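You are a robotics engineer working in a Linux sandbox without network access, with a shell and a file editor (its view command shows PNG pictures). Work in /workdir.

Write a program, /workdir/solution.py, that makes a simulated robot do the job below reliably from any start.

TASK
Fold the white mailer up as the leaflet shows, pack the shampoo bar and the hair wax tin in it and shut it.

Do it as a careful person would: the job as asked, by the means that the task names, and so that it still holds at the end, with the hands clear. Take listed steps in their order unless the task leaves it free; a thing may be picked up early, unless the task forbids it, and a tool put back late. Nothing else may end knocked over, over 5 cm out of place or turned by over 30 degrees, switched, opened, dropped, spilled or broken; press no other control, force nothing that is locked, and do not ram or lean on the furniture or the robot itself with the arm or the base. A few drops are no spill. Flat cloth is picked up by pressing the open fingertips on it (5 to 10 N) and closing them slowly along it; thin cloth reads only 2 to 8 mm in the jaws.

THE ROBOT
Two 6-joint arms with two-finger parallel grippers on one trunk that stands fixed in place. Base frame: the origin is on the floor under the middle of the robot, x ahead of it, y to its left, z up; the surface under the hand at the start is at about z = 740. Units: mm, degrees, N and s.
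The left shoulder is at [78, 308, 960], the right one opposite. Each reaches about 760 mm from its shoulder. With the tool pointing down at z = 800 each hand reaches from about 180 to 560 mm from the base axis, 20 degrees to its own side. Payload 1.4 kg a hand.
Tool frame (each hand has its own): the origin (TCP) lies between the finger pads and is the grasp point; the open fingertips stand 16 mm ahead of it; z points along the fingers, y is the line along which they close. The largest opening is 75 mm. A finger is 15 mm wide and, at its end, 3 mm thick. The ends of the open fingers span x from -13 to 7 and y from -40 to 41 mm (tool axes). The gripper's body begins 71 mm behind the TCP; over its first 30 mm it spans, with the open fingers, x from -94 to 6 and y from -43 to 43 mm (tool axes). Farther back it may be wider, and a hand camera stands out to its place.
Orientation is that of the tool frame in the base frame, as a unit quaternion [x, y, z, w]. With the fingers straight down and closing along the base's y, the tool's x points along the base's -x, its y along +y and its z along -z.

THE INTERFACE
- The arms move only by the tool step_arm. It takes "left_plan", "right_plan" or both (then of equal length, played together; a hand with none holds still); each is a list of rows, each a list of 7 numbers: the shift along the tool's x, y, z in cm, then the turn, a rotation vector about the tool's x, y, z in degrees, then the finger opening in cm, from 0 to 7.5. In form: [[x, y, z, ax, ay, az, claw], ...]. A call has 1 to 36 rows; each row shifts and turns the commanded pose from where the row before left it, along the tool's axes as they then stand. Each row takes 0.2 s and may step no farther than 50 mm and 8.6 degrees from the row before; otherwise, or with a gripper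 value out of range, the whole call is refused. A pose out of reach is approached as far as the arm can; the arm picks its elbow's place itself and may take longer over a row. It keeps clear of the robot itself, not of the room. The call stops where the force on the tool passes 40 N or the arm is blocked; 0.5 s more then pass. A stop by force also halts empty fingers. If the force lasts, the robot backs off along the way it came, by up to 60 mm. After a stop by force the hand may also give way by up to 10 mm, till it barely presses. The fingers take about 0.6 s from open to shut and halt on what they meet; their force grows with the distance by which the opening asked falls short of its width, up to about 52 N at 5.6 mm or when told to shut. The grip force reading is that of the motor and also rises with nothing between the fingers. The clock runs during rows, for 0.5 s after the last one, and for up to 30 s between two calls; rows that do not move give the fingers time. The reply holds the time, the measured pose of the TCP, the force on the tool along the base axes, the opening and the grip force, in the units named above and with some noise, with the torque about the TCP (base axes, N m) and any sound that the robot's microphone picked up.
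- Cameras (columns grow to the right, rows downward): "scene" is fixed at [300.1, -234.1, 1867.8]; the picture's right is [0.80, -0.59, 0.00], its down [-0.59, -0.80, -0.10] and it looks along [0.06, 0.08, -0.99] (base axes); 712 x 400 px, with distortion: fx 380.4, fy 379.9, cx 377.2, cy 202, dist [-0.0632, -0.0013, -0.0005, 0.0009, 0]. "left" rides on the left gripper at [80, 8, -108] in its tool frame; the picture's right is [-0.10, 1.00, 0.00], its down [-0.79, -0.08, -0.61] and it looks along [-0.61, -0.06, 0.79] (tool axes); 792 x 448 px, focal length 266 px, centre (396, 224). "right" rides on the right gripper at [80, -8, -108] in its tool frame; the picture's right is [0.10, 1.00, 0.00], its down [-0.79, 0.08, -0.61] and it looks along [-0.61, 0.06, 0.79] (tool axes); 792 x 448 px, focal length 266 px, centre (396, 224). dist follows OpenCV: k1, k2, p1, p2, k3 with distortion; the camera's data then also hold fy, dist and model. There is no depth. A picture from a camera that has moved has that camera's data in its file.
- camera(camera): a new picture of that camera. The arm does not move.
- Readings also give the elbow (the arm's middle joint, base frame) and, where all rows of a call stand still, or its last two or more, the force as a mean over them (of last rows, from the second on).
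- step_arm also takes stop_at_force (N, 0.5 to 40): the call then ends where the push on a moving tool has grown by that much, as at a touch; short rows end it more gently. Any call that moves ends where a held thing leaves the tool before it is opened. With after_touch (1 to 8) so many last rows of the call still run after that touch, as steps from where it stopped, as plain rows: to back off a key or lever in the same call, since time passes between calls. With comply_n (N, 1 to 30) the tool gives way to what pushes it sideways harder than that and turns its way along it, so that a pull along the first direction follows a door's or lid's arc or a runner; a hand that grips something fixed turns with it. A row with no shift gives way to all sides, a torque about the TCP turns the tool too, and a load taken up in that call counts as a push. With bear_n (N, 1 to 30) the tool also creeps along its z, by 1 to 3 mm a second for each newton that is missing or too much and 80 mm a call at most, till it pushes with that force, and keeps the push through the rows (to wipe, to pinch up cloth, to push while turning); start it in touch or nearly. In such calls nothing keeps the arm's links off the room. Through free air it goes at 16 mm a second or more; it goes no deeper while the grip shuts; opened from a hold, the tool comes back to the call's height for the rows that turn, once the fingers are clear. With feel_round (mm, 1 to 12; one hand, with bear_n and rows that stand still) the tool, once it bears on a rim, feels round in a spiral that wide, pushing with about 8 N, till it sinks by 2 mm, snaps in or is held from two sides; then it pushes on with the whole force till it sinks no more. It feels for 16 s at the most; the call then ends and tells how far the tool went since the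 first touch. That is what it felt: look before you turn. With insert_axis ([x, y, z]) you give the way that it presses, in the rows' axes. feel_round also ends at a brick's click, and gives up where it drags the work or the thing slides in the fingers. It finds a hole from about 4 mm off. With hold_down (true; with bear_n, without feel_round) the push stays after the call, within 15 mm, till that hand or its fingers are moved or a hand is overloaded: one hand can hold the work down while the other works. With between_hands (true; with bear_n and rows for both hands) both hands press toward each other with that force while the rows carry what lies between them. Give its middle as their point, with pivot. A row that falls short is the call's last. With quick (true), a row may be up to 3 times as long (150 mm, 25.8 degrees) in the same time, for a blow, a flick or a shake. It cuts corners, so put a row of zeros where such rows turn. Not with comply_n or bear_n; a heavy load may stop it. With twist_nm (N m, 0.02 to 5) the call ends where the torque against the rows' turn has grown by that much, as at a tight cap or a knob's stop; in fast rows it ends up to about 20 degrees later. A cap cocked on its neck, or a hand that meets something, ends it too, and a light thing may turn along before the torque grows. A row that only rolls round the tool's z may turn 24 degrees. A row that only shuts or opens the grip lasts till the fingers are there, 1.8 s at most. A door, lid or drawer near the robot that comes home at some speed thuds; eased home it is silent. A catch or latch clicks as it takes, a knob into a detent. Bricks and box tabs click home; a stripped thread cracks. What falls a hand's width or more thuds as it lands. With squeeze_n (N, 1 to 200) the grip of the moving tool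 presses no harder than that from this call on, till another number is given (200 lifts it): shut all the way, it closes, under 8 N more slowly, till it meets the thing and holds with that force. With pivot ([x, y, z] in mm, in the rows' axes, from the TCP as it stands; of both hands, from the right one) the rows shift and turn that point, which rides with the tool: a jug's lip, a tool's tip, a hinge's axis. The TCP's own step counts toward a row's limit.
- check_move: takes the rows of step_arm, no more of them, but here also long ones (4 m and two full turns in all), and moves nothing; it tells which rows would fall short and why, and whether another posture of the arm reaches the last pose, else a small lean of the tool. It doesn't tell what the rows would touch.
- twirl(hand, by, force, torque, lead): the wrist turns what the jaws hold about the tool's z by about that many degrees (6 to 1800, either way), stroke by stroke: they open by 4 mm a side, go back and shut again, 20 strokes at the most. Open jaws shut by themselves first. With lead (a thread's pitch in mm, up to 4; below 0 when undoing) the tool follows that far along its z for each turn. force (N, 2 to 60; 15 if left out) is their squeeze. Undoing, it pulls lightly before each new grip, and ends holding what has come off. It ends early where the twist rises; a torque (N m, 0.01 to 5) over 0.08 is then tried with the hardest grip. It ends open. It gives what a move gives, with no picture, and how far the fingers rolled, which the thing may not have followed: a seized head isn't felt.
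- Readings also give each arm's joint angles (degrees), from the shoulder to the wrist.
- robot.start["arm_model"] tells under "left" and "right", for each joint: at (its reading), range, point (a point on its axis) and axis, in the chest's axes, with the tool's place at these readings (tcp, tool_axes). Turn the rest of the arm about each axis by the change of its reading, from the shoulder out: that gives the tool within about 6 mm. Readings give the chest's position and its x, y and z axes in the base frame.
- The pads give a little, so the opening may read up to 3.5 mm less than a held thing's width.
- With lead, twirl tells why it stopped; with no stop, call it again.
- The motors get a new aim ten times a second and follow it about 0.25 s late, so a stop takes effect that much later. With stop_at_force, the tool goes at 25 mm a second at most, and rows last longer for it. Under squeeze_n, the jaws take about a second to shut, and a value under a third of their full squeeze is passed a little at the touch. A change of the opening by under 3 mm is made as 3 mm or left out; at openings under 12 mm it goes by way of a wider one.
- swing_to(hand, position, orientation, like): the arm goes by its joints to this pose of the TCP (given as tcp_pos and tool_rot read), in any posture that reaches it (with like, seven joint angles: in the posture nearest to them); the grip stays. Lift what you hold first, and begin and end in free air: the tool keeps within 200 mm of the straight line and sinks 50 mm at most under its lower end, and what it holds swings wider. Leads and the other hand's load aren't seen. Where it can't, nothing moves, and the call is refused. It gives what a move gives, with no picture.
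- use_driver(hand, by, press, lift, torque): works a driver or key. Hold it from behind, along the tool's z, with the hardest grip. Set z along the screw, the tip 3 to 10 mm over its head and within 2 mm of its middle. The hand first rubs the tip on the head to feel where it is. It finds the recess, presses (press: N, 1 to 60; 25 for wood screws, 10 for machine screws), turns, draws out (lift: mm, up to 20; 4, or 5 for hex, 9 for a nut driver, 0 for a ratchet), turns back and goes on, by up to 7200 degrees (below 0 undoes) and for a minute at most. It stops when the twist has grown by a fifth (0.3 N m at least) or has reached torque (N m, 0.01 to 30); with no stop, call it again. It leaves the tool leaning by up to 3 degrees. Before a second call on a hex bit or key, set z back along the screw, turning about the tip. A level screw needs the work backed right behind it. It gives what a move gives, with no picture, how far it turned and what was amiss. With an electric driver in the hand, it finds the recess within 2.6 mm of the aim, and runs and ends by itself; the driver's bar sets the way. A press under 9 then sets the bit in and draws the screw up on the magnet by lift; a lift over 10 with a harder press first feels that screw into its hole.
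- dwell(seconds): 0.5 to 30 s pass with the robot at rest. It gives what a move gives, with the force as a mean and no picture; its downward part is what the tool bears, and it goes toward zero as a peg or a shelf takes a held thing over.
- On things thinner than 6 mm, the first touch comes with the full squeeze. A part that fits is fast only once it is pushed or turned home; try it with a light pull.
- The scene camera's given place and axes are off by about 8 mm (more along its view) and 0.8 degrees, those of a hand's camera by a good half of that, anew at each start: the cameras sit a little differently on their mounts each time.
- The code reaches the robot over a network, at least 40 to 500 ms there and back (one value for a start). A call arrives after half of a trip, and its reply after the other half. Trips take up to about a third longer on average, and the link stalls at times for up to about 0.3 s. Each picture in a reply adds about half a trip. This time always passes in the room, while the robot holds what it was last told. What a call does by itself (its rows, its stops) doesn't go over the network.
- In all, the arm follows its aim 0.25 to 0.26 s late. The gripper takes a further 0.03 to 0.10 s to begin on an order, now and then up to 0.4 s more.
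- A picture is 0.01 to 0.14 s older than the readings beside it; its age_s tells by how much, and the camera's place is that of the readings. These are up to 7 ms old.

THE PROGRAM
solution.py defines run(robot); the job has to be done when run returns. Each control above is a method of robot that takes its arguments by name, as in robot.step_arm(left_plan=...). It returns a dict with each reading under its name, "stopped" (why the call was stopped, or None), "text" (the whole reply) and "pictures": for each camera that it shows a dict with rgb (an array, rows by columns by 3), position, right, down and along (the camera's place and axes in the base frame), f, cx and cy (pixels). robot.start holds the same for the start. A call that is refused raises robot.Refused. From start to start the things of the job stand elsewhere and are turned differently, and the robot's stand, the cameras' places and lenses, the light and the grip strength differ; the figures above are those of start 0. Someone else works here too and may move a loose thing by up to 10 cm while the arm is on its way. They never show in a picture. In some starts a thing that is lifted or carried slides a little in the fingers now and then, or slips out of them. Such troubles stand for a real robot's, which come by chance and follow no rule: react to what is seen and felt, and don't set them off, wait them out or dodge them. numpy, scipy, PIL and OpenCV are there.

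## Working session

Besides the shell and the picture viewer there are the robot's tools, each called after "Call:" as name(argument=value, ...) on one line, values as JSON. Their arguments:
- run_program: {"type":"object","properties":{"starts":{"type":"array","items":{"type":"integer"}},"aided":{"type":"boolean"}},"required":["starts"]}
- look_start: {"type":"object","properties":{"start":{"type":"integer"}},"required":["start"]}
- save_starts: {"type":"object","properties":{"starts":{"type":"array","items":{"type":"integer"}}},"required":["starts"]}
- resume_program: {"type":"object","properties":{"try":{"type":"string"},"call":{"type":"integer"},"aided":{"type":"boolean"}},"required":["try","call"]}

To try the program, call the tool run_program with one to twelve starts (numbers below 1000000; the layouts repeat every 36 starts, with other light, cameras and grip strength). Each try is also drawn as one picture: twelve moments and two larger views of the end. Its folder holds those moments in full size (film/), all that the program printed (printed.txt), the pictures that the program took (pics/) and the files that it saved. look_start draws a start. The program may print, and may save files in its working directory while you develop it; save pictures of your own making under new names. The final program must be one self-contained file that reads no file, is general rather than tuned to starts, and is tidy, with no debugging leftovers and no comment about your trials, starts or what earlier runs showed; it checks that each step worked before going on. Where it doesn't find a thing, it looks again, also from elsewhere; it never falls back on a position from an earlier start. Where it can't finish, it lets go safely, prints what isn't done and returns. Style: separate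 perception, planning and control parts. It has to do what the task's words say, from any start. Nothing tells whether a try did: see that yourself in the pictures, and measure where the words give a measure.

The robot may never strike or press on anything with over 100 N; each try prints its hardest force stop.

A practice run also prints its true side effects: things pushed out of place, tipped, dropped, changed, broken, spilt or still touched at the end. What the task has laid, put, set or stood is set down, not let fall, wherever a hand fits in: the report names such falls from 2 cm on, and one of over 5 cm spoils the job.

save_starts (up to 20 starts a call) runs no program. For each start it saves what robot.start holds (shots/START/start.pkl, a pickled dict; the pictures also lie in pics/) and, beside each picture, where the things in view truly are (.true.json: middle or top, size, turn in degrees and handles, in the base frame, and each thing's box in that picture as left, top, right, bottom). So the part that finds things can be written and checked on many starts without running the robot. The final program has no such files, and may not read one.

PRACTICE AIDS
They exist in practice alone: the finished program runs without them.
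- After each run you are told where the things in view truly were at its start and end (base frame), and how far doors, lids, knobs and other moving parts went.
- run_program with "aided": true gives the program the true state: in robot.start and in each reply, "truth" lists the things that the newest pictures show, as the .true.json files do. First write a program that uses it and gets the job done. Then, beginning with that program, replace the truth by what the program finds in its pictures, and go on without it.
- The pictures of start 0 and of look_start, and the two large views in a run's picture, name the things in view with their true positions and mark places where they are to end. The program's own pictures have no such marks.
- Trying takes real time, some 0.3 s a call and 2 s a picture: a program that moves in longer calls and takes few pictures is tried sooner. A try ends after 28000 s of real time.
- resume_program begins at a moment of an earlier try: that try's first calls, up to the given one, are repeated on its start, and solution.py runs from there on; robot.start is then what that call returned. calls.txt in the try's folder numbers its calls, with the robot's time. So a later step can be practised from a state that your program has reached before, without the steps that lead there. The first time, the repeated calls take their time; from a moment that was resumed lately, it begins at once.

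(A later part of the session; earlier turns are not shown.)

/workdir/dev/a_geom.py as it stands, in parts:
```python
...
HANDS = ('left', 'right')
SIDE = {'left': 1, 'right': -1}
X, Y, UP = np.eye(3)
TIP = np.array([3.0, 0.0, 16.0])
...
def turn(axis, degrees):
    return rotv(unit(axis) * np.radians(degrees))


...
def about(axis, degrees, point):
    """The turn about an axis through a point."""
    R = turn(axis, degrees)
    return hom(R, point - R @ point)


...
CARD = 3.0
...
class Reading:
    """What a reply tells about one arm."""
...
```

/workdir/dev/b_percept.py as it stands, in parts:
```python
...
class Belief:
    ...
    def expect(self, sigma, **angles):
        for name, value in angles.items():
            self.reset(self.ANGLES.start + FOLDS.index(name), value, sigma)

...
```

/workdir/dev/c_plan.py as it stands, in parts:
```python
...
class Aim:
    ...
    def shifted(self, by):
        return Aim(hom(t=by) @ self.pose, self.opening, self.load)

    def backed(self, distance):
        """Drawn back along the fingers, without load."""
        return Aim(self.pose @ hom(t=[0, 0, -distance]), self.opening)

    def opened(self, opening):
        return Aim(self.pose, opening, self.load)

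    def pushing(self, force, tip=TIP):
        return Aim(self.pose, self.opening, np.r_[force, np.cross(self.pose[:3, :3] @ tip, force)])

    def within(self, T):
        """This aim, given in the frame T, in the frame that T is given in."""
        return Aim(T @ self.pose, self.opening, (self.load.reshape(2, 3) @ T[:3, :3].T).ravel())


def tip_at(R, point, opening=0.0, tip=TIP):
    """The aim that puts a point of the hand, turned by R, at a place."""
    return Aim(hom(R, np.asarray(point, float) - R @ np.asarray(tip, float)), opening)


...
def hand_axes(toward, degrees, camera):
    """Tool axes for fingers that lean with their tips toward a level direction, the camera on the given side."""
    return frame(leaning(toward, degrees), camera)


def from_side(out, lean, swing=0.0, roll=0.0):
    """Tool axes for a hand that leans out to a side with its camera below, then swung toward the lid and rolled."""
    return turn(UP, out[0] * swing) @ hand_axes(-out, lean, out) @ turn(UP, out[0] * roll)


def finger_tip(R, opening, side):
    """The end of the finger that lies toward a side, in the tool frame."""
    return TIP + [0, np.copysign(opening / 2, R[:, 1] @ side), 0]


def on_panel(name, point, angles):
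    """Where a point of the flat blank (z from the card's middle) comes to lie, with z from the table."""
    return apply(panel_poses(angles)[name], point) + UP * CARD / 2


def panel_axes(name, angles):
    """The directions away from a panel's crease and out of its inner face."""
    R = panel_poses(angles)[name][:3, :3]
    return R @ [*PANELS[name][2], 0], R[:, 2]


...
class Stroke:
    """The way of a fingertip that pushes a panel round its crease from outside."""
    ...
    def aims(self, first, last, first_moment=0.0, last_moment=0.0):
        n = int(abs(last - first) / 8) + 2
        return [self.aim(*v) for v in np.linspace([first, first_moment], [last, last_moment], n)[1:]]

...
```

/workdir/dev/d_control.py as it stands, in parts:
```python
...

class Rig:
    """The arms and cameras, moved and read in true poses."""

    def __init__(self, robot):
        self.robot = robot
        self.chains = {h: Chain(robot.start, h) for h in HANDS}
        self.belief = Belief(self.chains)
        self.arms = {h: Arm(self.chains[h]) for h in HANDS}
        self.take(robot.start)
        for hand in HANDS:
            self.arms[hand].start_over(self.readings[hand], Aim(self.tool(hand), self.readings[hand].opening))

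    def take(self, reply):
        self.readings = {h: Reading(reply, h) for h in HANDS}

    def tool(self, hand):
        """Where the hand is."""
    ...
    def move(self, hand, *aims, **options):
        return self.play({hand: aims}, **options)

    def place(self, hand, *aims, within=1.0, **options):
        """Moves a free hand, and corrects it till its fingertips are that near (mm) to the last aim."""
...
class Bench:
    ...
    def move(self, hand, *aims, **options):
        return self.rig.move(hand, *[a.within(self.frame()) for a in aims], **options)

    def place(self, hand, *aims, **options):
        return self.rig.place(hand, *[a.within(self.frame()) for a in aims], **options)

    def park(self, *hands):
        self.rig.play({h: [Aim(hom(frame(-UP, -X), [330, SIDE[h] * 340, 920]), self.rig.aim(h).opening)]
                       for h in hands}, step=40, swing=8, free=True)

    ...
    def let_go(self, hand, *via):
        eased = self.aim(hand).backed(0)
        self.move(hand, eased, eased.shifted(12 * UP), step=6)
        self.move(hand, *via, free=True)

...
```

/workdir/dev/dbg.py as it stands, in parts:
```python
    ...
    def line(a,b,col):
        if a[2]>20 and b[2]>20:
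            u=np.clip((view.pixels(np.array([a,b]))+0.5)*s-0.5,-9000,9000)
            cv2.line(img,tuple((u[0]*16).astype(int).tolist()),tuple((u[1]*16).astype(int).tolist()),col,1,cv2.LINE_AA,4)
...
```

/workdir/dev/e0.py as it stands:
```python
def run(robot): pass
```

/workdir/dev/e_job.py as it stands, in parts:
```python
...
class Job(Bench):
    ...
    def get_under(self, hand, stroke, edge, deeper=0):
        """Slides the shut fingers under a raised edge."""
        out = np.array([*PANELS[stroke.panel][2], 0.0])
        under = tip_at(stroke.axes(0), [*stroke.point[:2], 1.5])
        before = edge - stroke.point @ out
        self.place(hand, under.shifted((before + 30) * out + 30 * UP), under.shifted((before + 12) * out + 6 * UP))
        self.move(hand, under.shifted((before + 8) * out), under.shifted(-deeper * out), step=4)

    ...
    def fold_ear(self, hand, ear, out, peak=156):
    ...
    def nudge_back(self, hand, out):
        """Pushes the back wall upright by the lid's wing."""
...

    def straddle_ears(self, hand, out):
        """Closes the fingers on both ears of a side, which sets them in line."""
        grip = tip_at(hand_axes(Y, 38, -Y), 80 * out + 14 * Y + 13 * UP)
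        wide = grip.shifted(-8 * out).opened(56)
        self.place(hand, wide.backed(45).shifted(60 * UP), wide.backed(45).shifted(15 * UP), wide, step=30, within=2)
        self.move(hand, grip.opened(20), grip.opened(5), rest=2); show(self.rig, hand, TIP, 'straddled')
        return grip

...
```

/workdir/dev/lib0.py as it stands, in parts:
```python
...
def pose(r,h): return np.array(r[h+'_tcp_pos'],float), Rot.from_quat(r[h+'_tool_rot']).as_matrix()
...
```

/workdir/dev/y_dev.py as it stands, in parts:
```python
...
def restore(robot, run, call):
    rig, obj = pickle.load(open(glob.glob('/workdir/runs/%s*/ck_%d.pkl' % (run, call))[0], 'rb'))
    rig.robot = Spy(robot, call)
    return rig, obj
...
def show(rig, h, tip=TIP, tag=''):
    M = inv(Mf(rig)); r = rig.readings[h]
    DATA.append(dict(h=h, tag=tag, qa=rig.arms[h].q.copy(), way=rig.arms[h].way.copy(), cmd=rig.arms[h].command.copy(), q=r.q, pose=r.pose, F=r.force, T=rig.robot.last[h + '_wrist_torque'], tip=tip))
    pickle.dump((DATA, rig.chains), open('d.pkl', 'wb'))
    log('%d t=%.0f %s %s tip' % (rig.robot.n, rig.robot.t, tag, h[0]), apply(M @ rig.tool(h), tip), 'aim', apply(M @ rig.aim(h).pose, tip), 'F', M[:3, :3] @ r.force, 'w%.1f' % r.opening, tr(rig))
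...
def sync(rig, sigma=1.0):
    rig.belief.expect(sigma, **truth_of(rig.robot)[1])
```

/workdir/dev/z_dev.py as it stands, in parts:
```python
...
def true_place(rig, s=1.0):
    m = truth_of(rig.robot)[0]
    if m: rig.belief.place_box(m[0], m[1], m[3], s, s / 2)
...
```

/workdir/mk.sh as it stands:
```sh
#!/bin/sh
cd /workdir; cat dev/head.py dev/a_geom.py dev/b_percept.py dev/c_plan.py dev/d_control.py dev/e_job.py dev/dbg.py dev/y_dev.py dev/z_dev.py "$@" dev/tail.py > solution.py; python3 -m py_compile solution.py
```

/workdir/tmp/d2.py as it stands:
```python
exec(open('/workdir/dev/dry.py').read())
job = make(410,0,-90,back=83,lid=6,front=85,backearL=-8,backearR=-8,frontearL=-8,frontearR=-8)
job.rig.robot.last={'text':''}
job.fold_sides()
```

View /workdir/tmp/a.png

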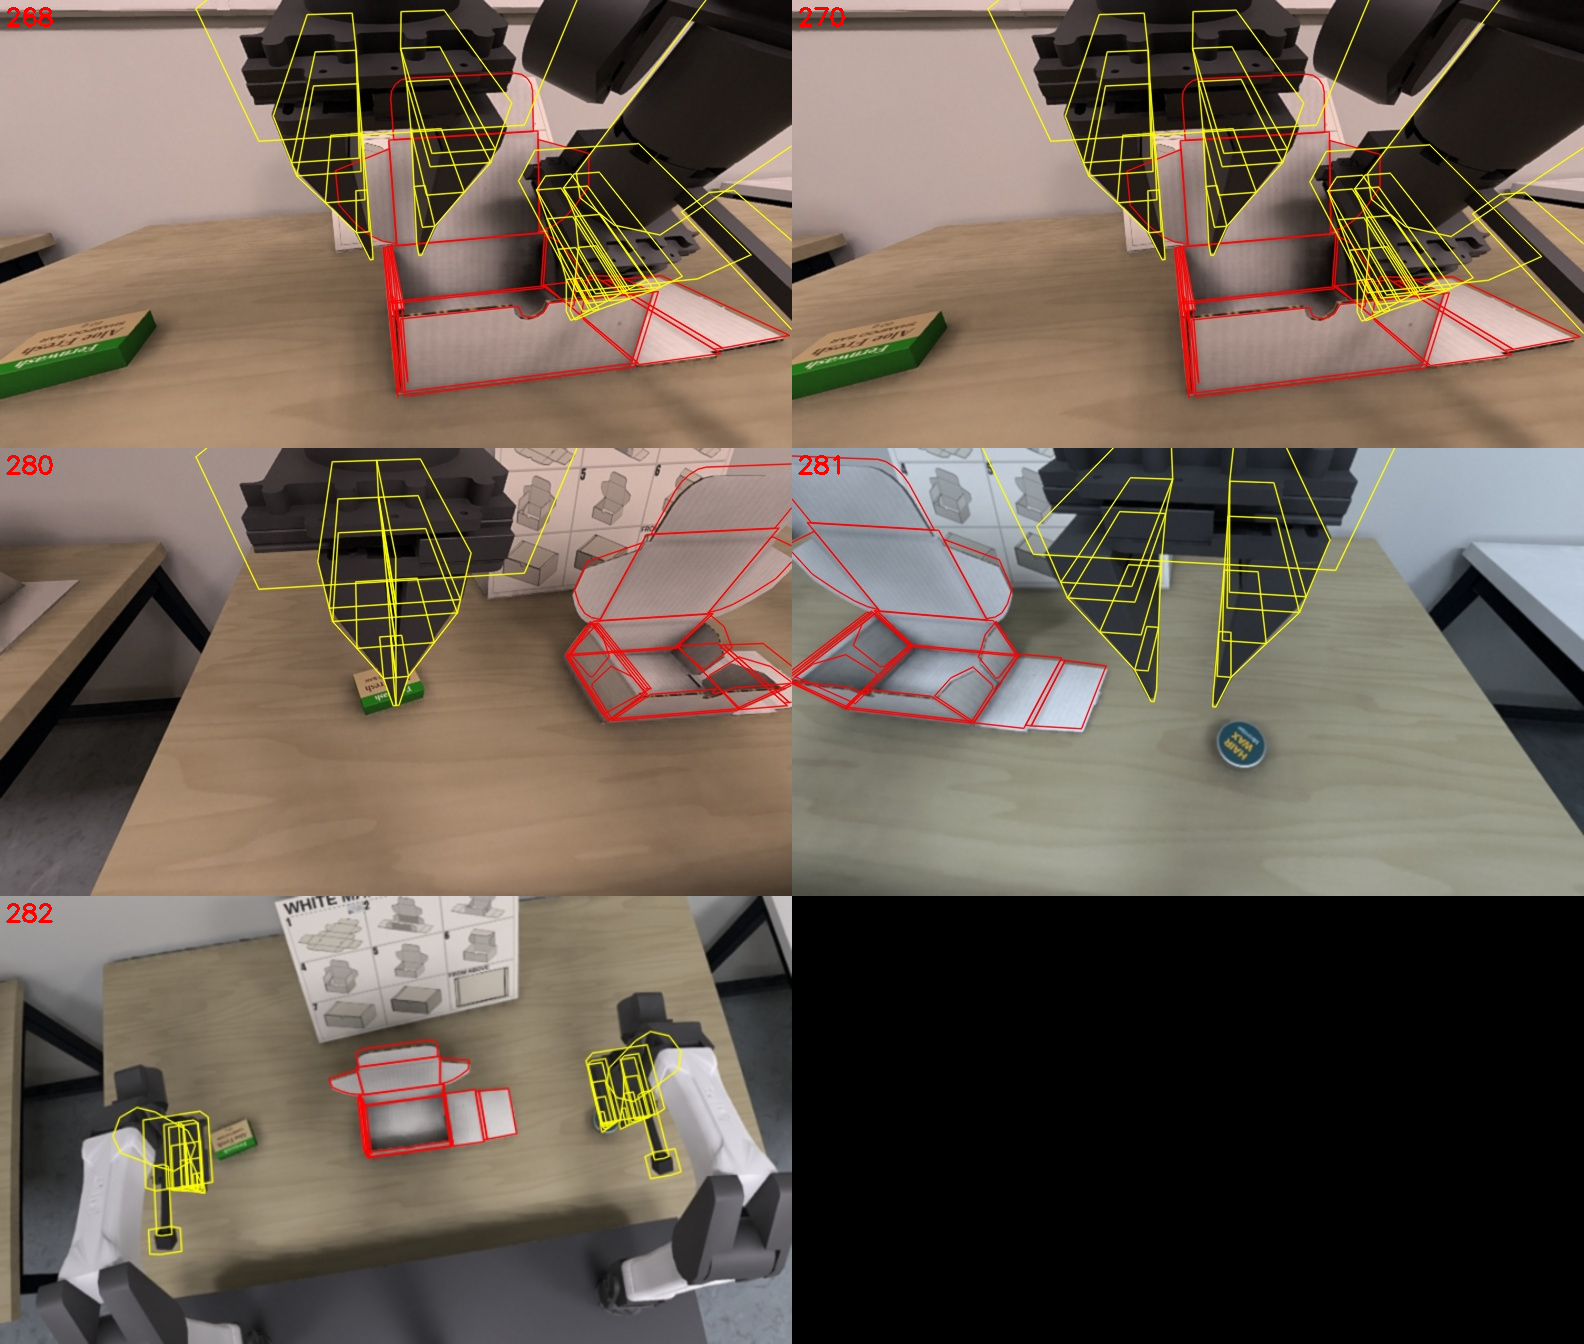

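```bash
cd /workdir; python3 - <<'E'
s=open('dev/e_job.py').read()
a=s.index("    def straddle_ears")
s=s[:a]+'''    def line_up_ears(self, hand, out):
        """Nearly closes the fingers on both ears of a side, which sets them in line."""
        grip = tip_at(hand_axes(Y, 38, -Y), 80 * out + 12 * Y + 13 * UP)
        wide = grip.shifted(-8 * out).opened(50)
        self.place(hand, wide.backed(45).shifted(60 * UP), wide.backed(45).shifted(15 * UP), wide, step=30, within=2)
        self.move(hand, grip.opened(20), grip.opened(4), rest=2); show(self.rig, hand, TIP, 'straddled')
        self.release(hand)

    def lean_lid(self, hand, out):
        """Bends the lid back a little, out of the hands' way."""
        R = from_side(out, 60, -65)
        at = lambda lid: tip_at(R, on_panel('lid', 30 * out + 190 * Y + 5 * UP, {'back': 88, 'lid': lid}))
        self.move(hand, at(25), at(0), at(-20), at(-42), rest=12); show(self.rig, hand, TIP, 'leant')
        self.move(hand, at(0), at(0).shifted(110 * out - 30 * Y), free=True)
        self.see_angle('lid', -14)

    def raise_side(self, hand, holder, tag, out):
        axes = lambda angle: turn(Y, out[0] * np.interp(angle, [20, 90], [55, 40])) @ hand_axes(Y, np.interp(angle, [20, 90], [0, 34]), -Y)
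        far = Stroke('outer' + tag, 110, -15, axes, {})
        pressed = self.aim(holder)
        tipped = lambda angle: pressed.backed(0).pushing(-2 * UP).within(about(-out[0] * Y, angle, -83 * out))
        self.move(holder, tipped(0), tipped(8), step=8); show(self.rig, holder, TIP, 'tipped')
        self.glance(hand)
        self.get_under(hand, far, 209.8); show(self.rig, hand, TIP, 'under')
        self.move(holder, tipped(0), pressed, step=8); show(self.rig, holder, TIP, 'down')
        self.glance(hand)
        self.move(hand, *far.aims(5, 20, 0, 150), *far.aims(20, 93, 150, 130), step=12); show(self.rig, hand, TIP, 'raised')

    def roll_over(self, hand, tag, out):
        outer, top, inner = (name + tag for name in ('outer', 'top', 'inner'))
        axes = lambda lean: turn(Y, out[0] * lean) @ hand_axes(Y, 34, -Y)

        def rolled(angle, anchored=1.0, radius=32, moment=130):
            bent = min(angle - 8, 92)
            state = {outer: 90, top: bent, inner: angle - bent}
            point = on_panel(inner, out * (151.1 + radius) - CARD / 2 * UP, state)
            lean = min(0.47 * (180 - angle), 57)
            opening = (84.7 - point @ out) / np.cos(np.radians(lean)) if angle > 60 else 62
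            aim = tip_at(axes(lean), point, opening, finger_tip(axes(lean), opening, -out))
            force = panel_axes(inner, state)[1] * moment / np.interp(angle, [90, 100], [radius + 7, radius])
            lacking = 190 - np.cross(point - 83.2 * out, force) @ np.cross(out, UP)
            aim = aim.pushing(force - anchored * out * max(lacking / 30, 4))
            aim.state = state
            return aim

        def pinching(lean):
            tip = finger_tip(axes(lean), self.rig.readings[hand].opening, out)
            return tip_at(axes(lean), 84.7 * out + 32 * UP, 0, tip).pushing(-3 * out)

        def see(tag):
            R, w = self.aim(hand).pose[:3, :3], self.rig.readings[hand].opening
            show(self.rig, hand, finger_tip(R, w, -out), tag + ' o' + str(self.tip(hand, finger_tip(R, w, out))))

        self.move(hand, rolled(16, 0, 36, 60), rolled(30, 0), rolled(45, 0), rolled(60, 0), rolled(60), step=8); see('anchored')
        self.move(hand, *[rolled(a) for a in range(65, 161, 5)], step=6); see('rolled')
        self.checkpoint()
        self.rig.clicked = False
        for _ in range(6):
            self.move(hand, pinching(-3), pinching(7), squeeze_n=18, swing=2, rest=1); see('rocked')
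            if self.rig.readings[hand].opening < 11.5:
                break
        self.belief.expect(3, **{outer: 90, top: 90, inner: 90})
        shut = tip_at(axes(0), 80 * out + 32 * UP)
        for squeeze, push in ((7, 13), (13, 24)):
            self.move(hand, shut, squeeze_n=squeeze, rest=2)
            self.move(hand, shut.pushing(-push * UP), rest=1); see('dragged')
            if self.rig.clicked:
                break
        self.release(hand, 65)
        return self.rig.clicked

    def press_wall(self, hand, out, force=10):
        """Presses a fingertip on top of a finished side wall."""
        touch = tip_at(turn(Y, out[0] * 30) @ hand_axes(Y, 30, -Y), 79 * out - 5 * Y + 64 * UP)
        self.place(hand, touch.backed(30), touch.shifted(8 * UP), within=1.5)
        self.move(hand, touch.pushing(-3 * UP), touch.pushing(-force * UP), step=4); show(self.rig, hand, TIP, 'pressed')
        return touch

    def take_front(self, hand):
        """Takes the front wall between the fingers, near the hand's own end of it, and presses it down upright."""
        s, angles = -SIDE[hand], self.belief.angles()
        upright = tip_at(hand_axes(-s * X, 28, s * X), [s * 44, -51.5, 33], 30)
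        grip = upright.within(about(X, 90 - angles['front'], np.array([0, -51.5, CARD / 2])))
        self.place(hand, grip.backed(40).shifted(30 * UP), grip.backed(40), grip, step=30, within=2)
        self.move(hand, grip.opened(0), squeeze_n=30, rest=4)
        self.move(hand, upright.opened(0), upright.opened(0).pushing(-22 * UP)); show(self.rig, hand, TIP, 'front')
        self.belief.expect(2, front=90)

    def release(self, hand, back=45):
        eased = self.aim(hand).backed(0)
        self.move(hand, eased, eased.opened(30), rest=2)
        self.move(hand, eased.opened(30).backed(back), eased.opened(30).backed(back).shifted(40 * UP), free=True)

    def fold_side(self, hand, first):
        holder = HANDS[hand == 'left']
        tag, out = hand[0].upper(), -SIDE[hand] * X
        self.take_front(holder)
        self.glance(hand)
        for ear in ('backear', 'frontear'):
            self.fold_ear(hand, ear + tag, out)
        if first:
            self.nudge_back(hand, out)
            self.lean_lid(hand, out)
        self.line_up_ears(hand, out)
        self.checkpoint()
        self.raise_side(hand, holder, tag, out)
        self.checkpoint()
        self.roll_over(hand, tag, out)
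        touch = self.press_wall(hand, out)
        self.let_go(hand, touch.backed(70))
        self.release(holder)
        self.checkpoint()

    def fold_sides(self):
        self.fold_side('left', True)
        self.fold_side('right', False)
'''
open('dev/e_job.py','w').write(s)
s=open('dev/d_control.py').read()
s=s.replace('''        self.readings = {h: Reading(reply, h) for h in HANDS}
''','''        self.readings = {h: Reading(reply, h) for h in HANDS}
        self.clicked |= 'heard: click' in reply.get('text', '')
''').replace('''        self.take(robot.start)
''','''        self.clicked = False
        self.take(robot.start)
''').replace("class Rig:\n    \"\"\"The arms and cameras, moved and read in true poses.\"\"\"\n","class Rig:\n    \"\"\"The arms and cameras, moved and read in true poses.\"\"\"\n    clicked = False\n")
open('dev/d_control.py','w').write(s)
E
cat > dev/e7.py <<'E'
def run(robot):
    rig, _ = restore(robot, '039', 146)
    job = self = Job(rig); sync(rig); true_place(rig)
    self.fold_sides()
    self.park(*HANDS); self.glance('left', 'right', 'scene'); self.checkpoint()
E
./mk.sh dev/e0.py; python3 tmp/d2.py | cut -c1-220; ./mk.sh dev/e7.py
```

```text
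fold_side/fold_ear:1084 margin 26 l j4@0 | l:f1-backearL 1@2
fold_side/fold_ear:1085 margin 36 l j5@3 | l:f0-backearL -4@0
fold_side/fold_ear:1084 margin 39 l j5@0 | l:f1-frontearL -2@2
fold_side/fold_ear:1085 margin 43 l j5@10 | l:f1-frontearL -5@2 l:f0-frontearL -4@5
fold_ear/bend:935      margin 42 l j5@7 | l:rod-wingL 3@10 l:body-wingL 6@3
fold_side/fold_ear:1088 margin 42 l j5@0 | l:rod-wingL 4@0 l:body-wingL 6@7
fold_side/nudge_back:1100 margin 27 l j4@0 | l:f1-wingL 5@3
fold_side/lean_lid:1116 margin 40 l j5@0 | l:f4-tuck -16@3 l:f2-tuck -7@2 l:f3-lid -7@3 l:f1-lid -6@2 l:f3-wingL -2@3
fold_side/lean_lid:1117 margin 28 l j3@1 | l:f2-tuck -8@0 l:f1-lid -7@0
fold_side/line_up_ears:1109 margin 53 l j3@0 | l:f1-frontearL 1@1
line_up_ears/release:1194 margin 53 l j3@0 | l:f1-frontearL 1@0
fold_side/raise_side:1130 margin 32 l j5@1 | l:f0-innerL -4@3
fold_side/roll_over:1158 margin 31 l j3@0 | l:f1-topL 5@19
fold_side/roll_over:1162 margin 57 l j3@1 | RODS -17@0 HANDS body-body -17@0 HANDS body-f4 1@1
fold_side/roll_over:1162 margin 57 l j3@1 | RODS -17@0 HANDS body-body -17@0 HANDS body-f4 1@1
fold_side/roll_over:1162 margin 57 l j3@1 | RODS -17@0 HANDS body-body -17@0 HANDS body-f4 1@1
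fold_side/roll_over:1162 margin 57 l j3@1 | RODS -17@0 HANDS body-body -17@0 HANDS body-f4 1@1
fold_side/roll_over:1162 margin 57 l j3@1 | RODS -17@0 HANDS body-body -17@0 HANDS body-f4 1@1
fold_side/roll_over:1162 margin 57 l j3@1 | RODS -17@0 HANDS body-body -17@0 HANDS body-f4 1@1
fold_side/roll_over:1168 margin 55 l j3@0 | l:f1-topL -5@0 l:f1-innerL -5@0 l:f1-outerL -5@0
fold_side/roll_over:1169 margin 53 l j3@0 | l:f1-topL -5@0 l:f1-innerL -5@0 l:f1-outerL -5@0
fold_side/roll_over:1168 margin 55 l j3@0 | l:f1-topL -5@0 l:f1-innerL -5@0 l:f1-outerL -5@0
fold_side/roll_over:1169 margin 51 l j3@0 | l:f1-topL -5@0 l:f1-innerL -5@0 l:f1-outerL -5@0
roll_over/release:1194 margin 55 l j3@0 | l:f1-topL -5@0 l:f1-innerL -5@0 l:f1-outerL -5@0
fold_side/take_front:1188 margin 61 l j3@0 | l:f1-front -2@0
fold_side/take_front:1189 margin 57 l j3@1 | l:f1-front -2@0
fold_side/fold_ear:1085 margin 36 r j5@3 | r:f0-backearR -4@1 l:f1-front -2@0
fold_ear/bend:935      margin 31 r j4@8 | l:f1-front -2@0
fold_side/fold_ear:1088 margin 31 r j4@1 | l:f1-front -2@0
fold_side/fold_ear:1085 margin 43 r j5@10 | r:f0-frontearR -4@4 l:f1-front -2@0
fold_ear/bend:935      margin 42 r j5@7 | l:f1-front -2@0
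fold_side/fold_ear:1088 margin 42 r j5@0 | l:f1-front -2@0
fold_side/raise_side:1125 margin 55 l j3@1 | l:f1-front -2@0 l:f1-topL 2@1 l:f1-innerL 2@1
fold_side/raise_side:1130 margin 32 r j5@1 | r:f0-innerR -4@3
fold_side/roll_over:1158 margin 31 r j3@0 | r:f1-topR 5@19
fold_side/roll_over:1162 margin 57 r j3@1 | HANDS body-body -15@0 RODS -6@0 HANDS f3-body 1@1
fold_side/roll_over:1162 margin 57 r j3@1 | HANDS body-body -15@0 RODS -6@0 HANDS f3-body 1@1
fold_side/roll_over:1162 margin 57 r j3@1 | HANDS body-body -15@0 RODS -6@0 HANDS f3-body 1@1
fold_side/roll_over:1162 margin 57 r j3@1 | HANDS body-body -15@0 RODS -6@0 HANDS f3-body 1@1
fold_side/roll_over:1162 margin 57 r j3@1 | HANDS body-body -15@0 RODS -6@0 HANDS f3-body 1@1
fold_side/roll_over:1162 margin 57 r j3@1 | HANDS body-body -15@0 RODS -6@0 HANDS f3-body 1@1
fold_side/roll_over:1168 margin 55 r j3@0 | r:f1-topR -5@0 r:f1-innerR -5@0 r:f1-outerR -5@0
fold_side/roll_over:1169 margin 53 r j3@0 | r:f1-topR -5@0 r:f1-innerR -5@0 r:f1-outerR -5@0
fold_side/roll_over:1168 margin 55 r j3@0 | r:f1-topR -5@0 r:f1-innerR -5@0 r:f1-outerR -5@0
fold_side/roll_over:1169 margin 51 r j3@0 | r:f1-topR -5@0 r:f1-innerR -5@0 r:f1-outerR -5@0
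roll_over/release:1194 margin 55 r j3@0 | r:f1-topR -5@0 r:f1-innerR -5@0 r:f1-outerR -5@0
```

```bash
cd /workdir; cat mk.sh; wc -l dev/*.py; cat dev/a_geom.py dev/c_plan.py
```

```text
#!/bin/sh
cd /workdir; cat dev/head.py dev/a_geom.py dev/b_percept.py dev/c_plan.py dev/d_control.py dev/e_job.py dev/dbg.py dev/y_dev.py dev/z_dev.py "$@" dev/tail.py > solution.py; python3 -m py_compile solution.py
   247 dev/a_geom.py
   334 dev/b_percept.py
   150 dev/c_plan.py
   230 dev/d_control.py
    32 dev/dbg.py
    88 dev/dry.py
     1 dev/e0.py
    22 dev/e1.py
    28 dev/e2.py
    27 dev/e3.py
    15 dev/e4.py
     7 dev/e5.py
    16 dev/e6.py
     5 dev/e7.py
    16 dev/e8.py
   257 dev/e_job.py
    56 dev/fit0.py
     1 dev/head.py
    47 dev/kin.py
    43 dev/lib0.py
    22 dev/mo.py
   123 dev/model.py
    18 dev/mont.py
    63 dev/srch.py
     2 dev/tail.py
    18 dev/viz.py
   153 dev/y_dev.py
    22 dev/z_dev.py
  2043 total
"""Folds a roll-end mailer from its flat blank, packs two things in it and shuts it, with two arms."""
import cv2
import numpy as np
from scipy.spatial.transform import Rotation

HANDS = ('left', 'right')
SIDE = {'left': 1, 'right': -1}
X, Y, UP = np.eye(3)
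TIP = np.array([3.0, 0.0, 16.0])


# ---------------------------------------------------------------- geometry

def unit(v):
    v = np.asarray(v, float)
    return v / np.linalg.norm(v)


def rotv(v):
    """Rotation matrix of a rotation vector (radians)."""
    x, y, z = v
    a = np.sqrt(x * x + y * y + z * z)
    if a < 1e-12:
        return np.eye(3)
    K = np.array([[0, -z, y], [z, 0, -x], [-y, x, 0]]) / a
    return np.eye(3) + np.sin(a) * K + (1 - np.cos(a)) * K @ K


def logr(R):
    """Rotation vector (radians) of a rotation matrix."""
    v = np.array([R[2, 1] - R[1, 2], R[0, 2] - R[2, 0], R[1, 0] - R[0, 1]]) / 2
    s, c = np.linalg.norm(v), (np.trace(R) - 1) / 2
    if c < -0.9:
        return Rotation.from_matrix(R).as_rotvec()
    return v * (np.arctan2(s, c) / s if s > 1e-9 else 1.0)


def turn(axis, degrees):
    return rotv(unit(axis) * np.radians(degrees))


def frame(z, x):
    """Axes with z as given and x as near to the given one as can be."""
    z = unit(z)
    x = np.asarray(x, float)
    x = unit(x - z * (x @ z))
    return np.column_stack([x, np.cross(z, x), z])


def hom(R=None, t=None):
    T = np.eye(4)
    if R is not None:
        T[:3, :3] = R
    if t is not None:
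        T[:3, 3] = t
    return T


def about(axis, degrees, point):
    """The turn about an axis through a point."""
    R = turn(axis, degrees)
    return hom(R, point - R @ point)


def inv(T):
    return hom(T[:3, :3].T, -T[:3, :3].T @ T[:3, 3])


def apply(T, X):
    return np.asarray(X, float) @ T[:3, :3].T + T[:3, 3]


def blend(A, B, u):
    """The pose at the fraction u of the way from A to B."""
    return hom(A[:3, :3] @ rotv(u * logr(A[:3, :3].T @ B[:3, :3])), A[:3, 3] + u * (B[:3, 3] - A[:3, 3]))


def apart(A, B):
    """Distance (mm) and angle (degrees) between two poses."""
    return np.linalg.norm(A[:3, 3] - B[:3, 3]), np.degrees(np.linalg.norm(logr(A[:3, :3].T @ B[:3, :3])))


def wrap(degrees):
    return (degrees + 180) % 360 - 180


def inside(outline, xy):
    """Which of the points lie in the polygon."""
    P = np.asarray(outline, float)
    Q = np.roll(P, -1, 0)
    x, y = xy[..., 0, None], xy[..., 1, None]
    dy = np.where(Q[:, 1] == P[:, 1], 1e-9, Q[:, 1] - P[:, 1])
    crossed = ((P[:, 1] > y) != (Q[:, 1] > y)) & (x < P[:, 0] + (y - P[:, 1]) * (Q[:, 0] - P[:, 0]) / dy)
    return crossed.sum(-1) % 2 == 1


# ---------------------------------------------------------------- the mailer
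# Its frame: origin in the middle of the floor panel, x to its right, y toward the lid, z up.

CARD = 3.0
TABLE = 740.0


def mirror(points):
    return [(-x, y) for x, y in points][::-1]


def arc(cx, cy, r, first, last, n=5):
    return [(cx + r * np.cos(a), cy + r * np.sin(a)) for a in np.radians(np.linspace(first, last, n))]


def panel_table():
    """name -> (parent, a point of its crease, direction away from the crease, outline), on the flat blank."""
    tuck = [(67.5, 212)] + arc(50.5, 248.7, 17, 0, 90)
    ear = [(80, 54.8), (124, 54.8), (127.3, 58), (127.3, 95.3), (103, 108.7), (80, 110.5)]
    table = {
        'floor': (None, (0, 0), (0, 1), [(83.2, -51.5), (83.2, 51.5), (-83.2, 51.5), (-83.2, -51.5)]),
        'front': ('floor', (0, -51.5), (0, -1),
                  [(-80, -51.5), (-80, -112)] + arc(0, -112, 9.5, 180, 0) + [(80, -112), (80, -51.5)]),
        'back': ('floor', (0, 51.5), (0, 1), [(80, 51.5), (80, 112.5), (-80, 112.5), (-80, 51.5)]),
        'lid': ('back', (0, 112.5), (0, 1), [(72.1, 112.5), (72.1, 212), (-72.1, 212), (-72.1, 112.5)]),
        'tuck': ('lid', (0, 212), (0, 1), tuck + mirror(tuck)),
    }
    sides = {
        'outer': ('floor', 83.2, [(83.2, -53), (144.3, -53), (144.3, 53), (83.2, 53)]),
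        'top': ('outer', 144.3, [(144.3, -49), (151.1, -49), (151.1, 49), (144.3, 49)]),
        'inner': ('top', 151.1, [(151.1, -49), (209.8, -46), (209.8, 46), (151.1, 49)]),
        'backear': ('back', 80, ear),
        'frontear': ('front', 80, [(x, -y) for x, y in ear][::-1]),
        'wing': ('lid', 72.1, [(72.1, 114.5), (85, 117.8), (97, 124.5), (110, 137.5), (123.5, 156),
                               (123.5, 187.5), (72.1, 204)]),
    }
    for tag, s in (('R', 1), ('L', -1)):
        for name, (parent, x, outline) in sides.items():
            table[name + tag] = (parent + tag if parent in sides else parent, (s * x, 0), (s, 0),
                                 outline if s > 0 else mirror(outline))
    return table


PANELS = panel_table()
NAMES = list(PANELS)
FOLDS = NAMES[1:]


def panel_poses(angles):
    """Pose of each panel in the mailer's frame, for crease angles in degrees."""
    poses = {'floor': np.eye(4)}
    for name in FOLDS:
        parent, point, out, _ = PANELS[name]
        R = turn((out[1], -out[0], 0), angles.get(name, 0))
        c = np.array([*point, 0.0])
        poses[name] = poses[parent] @ hom(R, c - R @ c)
    return poses


def carried_by(name):
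    """The panel and all that hang on it."""
    return [name] + [m for child in FOLDS if PANELS[child][0] == name for m in carried_by(child)]


# ---------------------------------------------------------------- the arms

def slab(x0, x1, y0, y1, z):
    return [(x, y, z) for x in (x0, x1) for y in (y0, y1)]


def hand_hulls(hand, opening):
    """Corners of convex pieces that make up a hand, in its tool frame."""
    cuts = [slab(-1, 7, 0, 1.6, 16), slab(-21, 7, 0, 6, -10), slab(-40, 7, 0, 16, -32),
            slab(-62, 7, 0, 23, -47), slab(-90, 7, 0, 23, -53), slab(-90, 7, 0, 23, -70)]
    hulls = [(np.array(a + b) + [0, opening / 2, 0]) * [1, s, 1] for s in (1, -1) for a, b in zip(cuts, cuts[1:])]
    hulls.append(np.array(slab(-94, 7, -43, 43, -62) + slab(-94, 7, -43, 43, -95)))
    hulls.append(np.array([(x, y, z) for x, y in arc(-44, 0, 33, 0, 315, 8) for z in (-95, -200)]))
    y = 8 if hand == 'left' else -8
    hulls.append(np.array(slab(-15, 80, y - 7, y + 7, -112) + slab(-15, 80, y - 7, y + 7, -128)))
    hulls.append(np.array(slab(72, 104, y - 15, y + 15, -102) + slab(72, 104, y - 15, y + 15, -134)))
    return [h.astype(float) for h in hulls]


def camera_mount(hand):
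    s = 1 if hand == 'left' else -1
    return hom(frame([-0.6092, -0.0596 * s, 0.7908], [-0.0974 * s, 0.9952, 0]), [79.8, 7.8 * s, -108.2])


class Chain:
    """Kinematics of one arm; angles in radians, without the joint that does not move."""
    MOVING = [0, 1, 3, 4, 5, 6]

    def __init__(self, start, hand):
        model = start['arm_model'][hand]
        chest = np.array(start['chest position'], float)
        self.at = np.radians(model['at'])[self.MOVING]
        self.limits = np.radians(model['range'])[self.MOVING]
        self.points = np.array(model['point'])[self.MOVING] + chest
        self.axes = np.array([unit(a) for a in np.array(model['axis'])[self.MOVING]])
        x, _, z = model['tool_axes']
        self.tool = hom(frame(z, x), np.array(model['tcp']) + chest)

    def links(self, q):
        """Pose of the tool, and a point and the direction of each joint's axis."""
        R, t = np.eye(3), np.zeros(3)
        points, axes = np.empty((6, 3)), np.empty((6, 3))
        for i in range(6):
            points[i], axes[i] = R @ self.points[i] + t, R @ self.axes[i]
            R = R @ rotv(self.axes[i] * (q[i] - self.at[i]))
            t = points[i] - R @ self.points[i]
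        return hom(R, t) @ self.tool, points, axes

    def forward(self, q):
        return self.links(q)[0]

    def jacobian(self, q):
        T, points, axes = self.links(q)
        return np.vstack([np.cross(axes, T[:3, 3] - points).T, axes.T])

    def solve(self, goal, q, steps=40):
        """Joint angles for a pose, from a guess, and what is left of the error (mm)."""
        for _ in range(steps):
            T, points, axes = self.links(q)
            e = np.r_[goal[:3, 3] - T[:3, 3], 200 * logr(goal[:3, :3] @ T[:3, :3].T)]
            if e @ e < 0.01:
                break
            J = np.vstack([np.cross(axes, T[:3, 3] - points).T, 200 * axes.T])
            dq = np.linalg.solve(J.T @ J + 25 * np.eye(6), J.T @ e)
            q = np.clip(q + dq * min(1, 0.3 / np.abs(dq).max()), *self.limits.T)
        return q, np.linalg.norm(e)

    def rods(self, q):
        """Wrist and forearm as rods with round ends: both ends and the radius."""
        _, points, axes = self.links(q)
        motor = points[4] + 15 * axes[4]
        return [(points[4], motor + 10 * axes[4], 36), (motor, points[3], 32), (points[3], points[2], 36)]

    def margin(self, q):
        """Degrees that are left to the nearest joint limit."""
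        return np.degrees(min((q - self.limits[:, 0]).min(), (self.limits[:, 1] - q).min()))


class Reading:
    """What a reply tells about one arm."""

    def __init__(self, reply, hand):
        self.pose = hom(Rotation.from_quat(reply[hand + '_tool_rot']).as_matrix(), reply[hand + '_tcp_pos'])
        self.q = np.radians(reply[hand + '_joint angles'])[Chain.MOVING]
        self.opening = float(reply[hand + '_gripper_width'])
        self.force = np.array(reply[hand + '_force'], float)


# ---------------------------------------------------------------- planning
# Aims are made in the mailer's frame, with z counted from the table.

class Aim:
    """Where a hand is to be, how wide, and the load that it is to put on what it touches (N, N mm at the TCP)."""

    def __init__(self, pose, opening, load=None):
        self.pose, self.opening = pose, opening
        self.load = np.zeros(6) if load is None else load

    def toward(self, other, u):
        return Aim(blend(self.pose, other.pose, u), self.opening + u * (other.opening - self.opening),
                   self.load + u * (other.load - self.load))

    def shifted(self, by):
        return Aim(hom(t=by) @ self.pose, self.opening, self.load)

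    def backed(self, distance):
        """Drawn back along the fingers, without load."""
        return Aim(self.pose @ hom(t=[0, 0, -distance]), self.opening)

    def opened(self, opening):
        return Aim(self.pose, opening, self.load)

    def pushing(self, force, tip=TIP):
        return Aim(self.pose, self.opening, np.r_[force, np.cross(self.pose[:3, :3] @ tip, force)])

    def within(self, T):
        """This aim, given in the frame T, in the frame that T is given in."""
        return Aim(T @ self.pose, self.opening, (self.load.reshape(2, 3) @ T[:3, :3].T).ravel())


def tip_at(R, point, opening=0.0, tip=TIP):
    """The aim that puts a point of the hand, turned by R, at a place."""
    return Aim(hom(R, np.asarray(point, float) - R @ np.asarray(tip, float)), opening)


def leaning(toward, degrees):
    """Direction of fingers that point down and lean with their tips toward a level direction."""
    a = np.radians(degrees)
    return unit([*toward[:2], 0]) * np.sin(a) - UP * np.cos(a)


def hand_axes(toward, degrees, camera):
    """Tool axes for fingers that lean with their tips toward a level direction, the camera on the given side."""
    return frame(leaning(toward, degrees), camera)


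def from_side(out, lean, swing=0.0, roll=0.0):
    """Tool axes for a hand that leans out to a side with its camera below, then swung toward the lid and rolled."""
    return turn(UP, out[0] * swing) @ hand_axes(-out, lean, out) @ turn(UP, out[0] * roll)


def finger_tip(R, opening, side):
    """The end of the finger that lies toward a side, in the tool frame."""
    return TIP + [0, np.copysign(opening / 2, R[:, 1] @ side), 0]


def on_panel(name, point, angles):
    """Where a point of the flat blank (z from the card's middle) comes to lie, with z from the table."""
    return apply(panel_poses(angles)[name], point) + UP * CARD / 2


def panel_axes(name, angles):
    """The directions away from a panel's crease and out of its inner face."""
    R = panel_poses(angles)[name][:3, :3]
    return R @ [*PANELS[name][2], 0], R[:, 2]


def level_pose(x, y, yaw):
    return hom(turn(UP, yaw), [x, y, TABLE])


class Stroke:
    """The way of a fingertip that pushes a panel round its crease from outside."""
    STANDOFF = 3.0

    def __init__(self, panel, radius, offset, axes, angles):
        """The tip is 'radius' from the crease and 'offset' along it; 'axes' gives the tool's for each angle."""
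        self.panel, self.radius, self.axes, self.angles = panel, radius, axes, dict(angles)
        _, point, out, _ = PANELS[panel]
        self.hinge = np.array([*point, 0.0]) + offset * np.abs([out[1], out[0], 0])
        self.point = self.hinge + radius * np.array([*out, 0]) - UP * self.STANDOFF

    def state(self, angle):
        return {**self.angles, self.panel: angle}

    def aim(self, angle, moment=0.0):
        state = self.state(angle)
        aim = tip_at(self.axes(angle), on_panel(self.panel, self.point, state))
        return aim.pushing(panel_axes(self.panel, state)[1] * moment / self.radius)

    def aims(self, first, last, first_moment=0.0, last_moment=0.0):
        n = int(abs(last - first) / 8) + 2
        return [self.aim(*v) for v in np.linspace([first, first_moment], [last, last_moment], n)[1:]]

    def angle_at(self, tip):
        """The panel's angle when the fingertip is at this place."""
        out, normal = panel_axes(self.panel, self.state(90))
        arm = tip - on_panel(self.panel, self.hinge, self.angles)
        return 90 + np.degrees(np.arctan2(arm @ normal, arm @ out) + self.STANDOFF / self.radius)


BLANK_MIDDLE = np.array([0.0, 50.0, 0.0])


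def blank_between(now, goal, u):
    """The mailer's frame part way to a goal, turning about the middle of the blank."""
    return blend(now @ hom(t=BLANK_MIDDLE), goal @ hom(t=BLANK_MIDDLE), u) @ hom(t=-BLANK_MIDDLE)


def reachable(chain, hand, pose, q):
    """Joint angles for a pose, or None where it is near a joint's end or the robot's beam."""
    q, short = chain.solve(pose, q)
    points = np.vstack([apply(pose, h) for h in hand_hulls(hand, 0)[-3:]])
    if short > 1 or chain.margin(q) < 10 or ((points[:, 0] < 195) & (points[:, 2] < 960)).any():
        return None
    return q


def rest_posture(chain, pose):
    """Joint angles from which to search for those of a pose with the fingers more or less down."""
    out = pose[:2, 3] - chain.points[0, :2]
    q = np.radians([0, 30, 90, 60, 90, 0])
    q[0] = -np.arctan2(out[1], out[0]) * np.sign(-chain.axes[0, 2])
    spin = logr(chain.forward(q)[:3, :3].T @ pose[:3, :3])[2]
    q[5] = np.clip(-spin, *chain.limits[5])
    return q


def plan_drag(chains, now, goal, on_table):
    """Hand and grip, on an outer wall, that take the flat blank farthest to a goal, and the part of the way."""
    options = []
    for hand, chain in chains.items():
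        for x in (114, -114):
            for camera in (X, -X):
                for lean in (0, 15, -15, 30, -30):
                    grip = tip_at(hand_axes(X, lean, camera), [x, 0, CARD], 70)
                    above = now @ grip.shifted(60 * UP).pose
                    q, done, room = reachable(chain, hand, above, rest_posture(chain, above)), -1, 30
                    for u in np.linspace(0, 1, 13):
                        T = blank_between(now, goal, u)
                        if q is None or not on_table(apply(T, [[x, -45, 0], [x, 45, 0]])):
                            break
                        q = reachable(chain, hand, T @ grip.pose, q)
                        if q is not None:
                            done, room = u, min(room, chain.margin(q))
                    options.append((done + (room - abs(lean) / 2) / 300, done, hand, grip))
    return max(options, key=lambda o: o[0])[1:]
```

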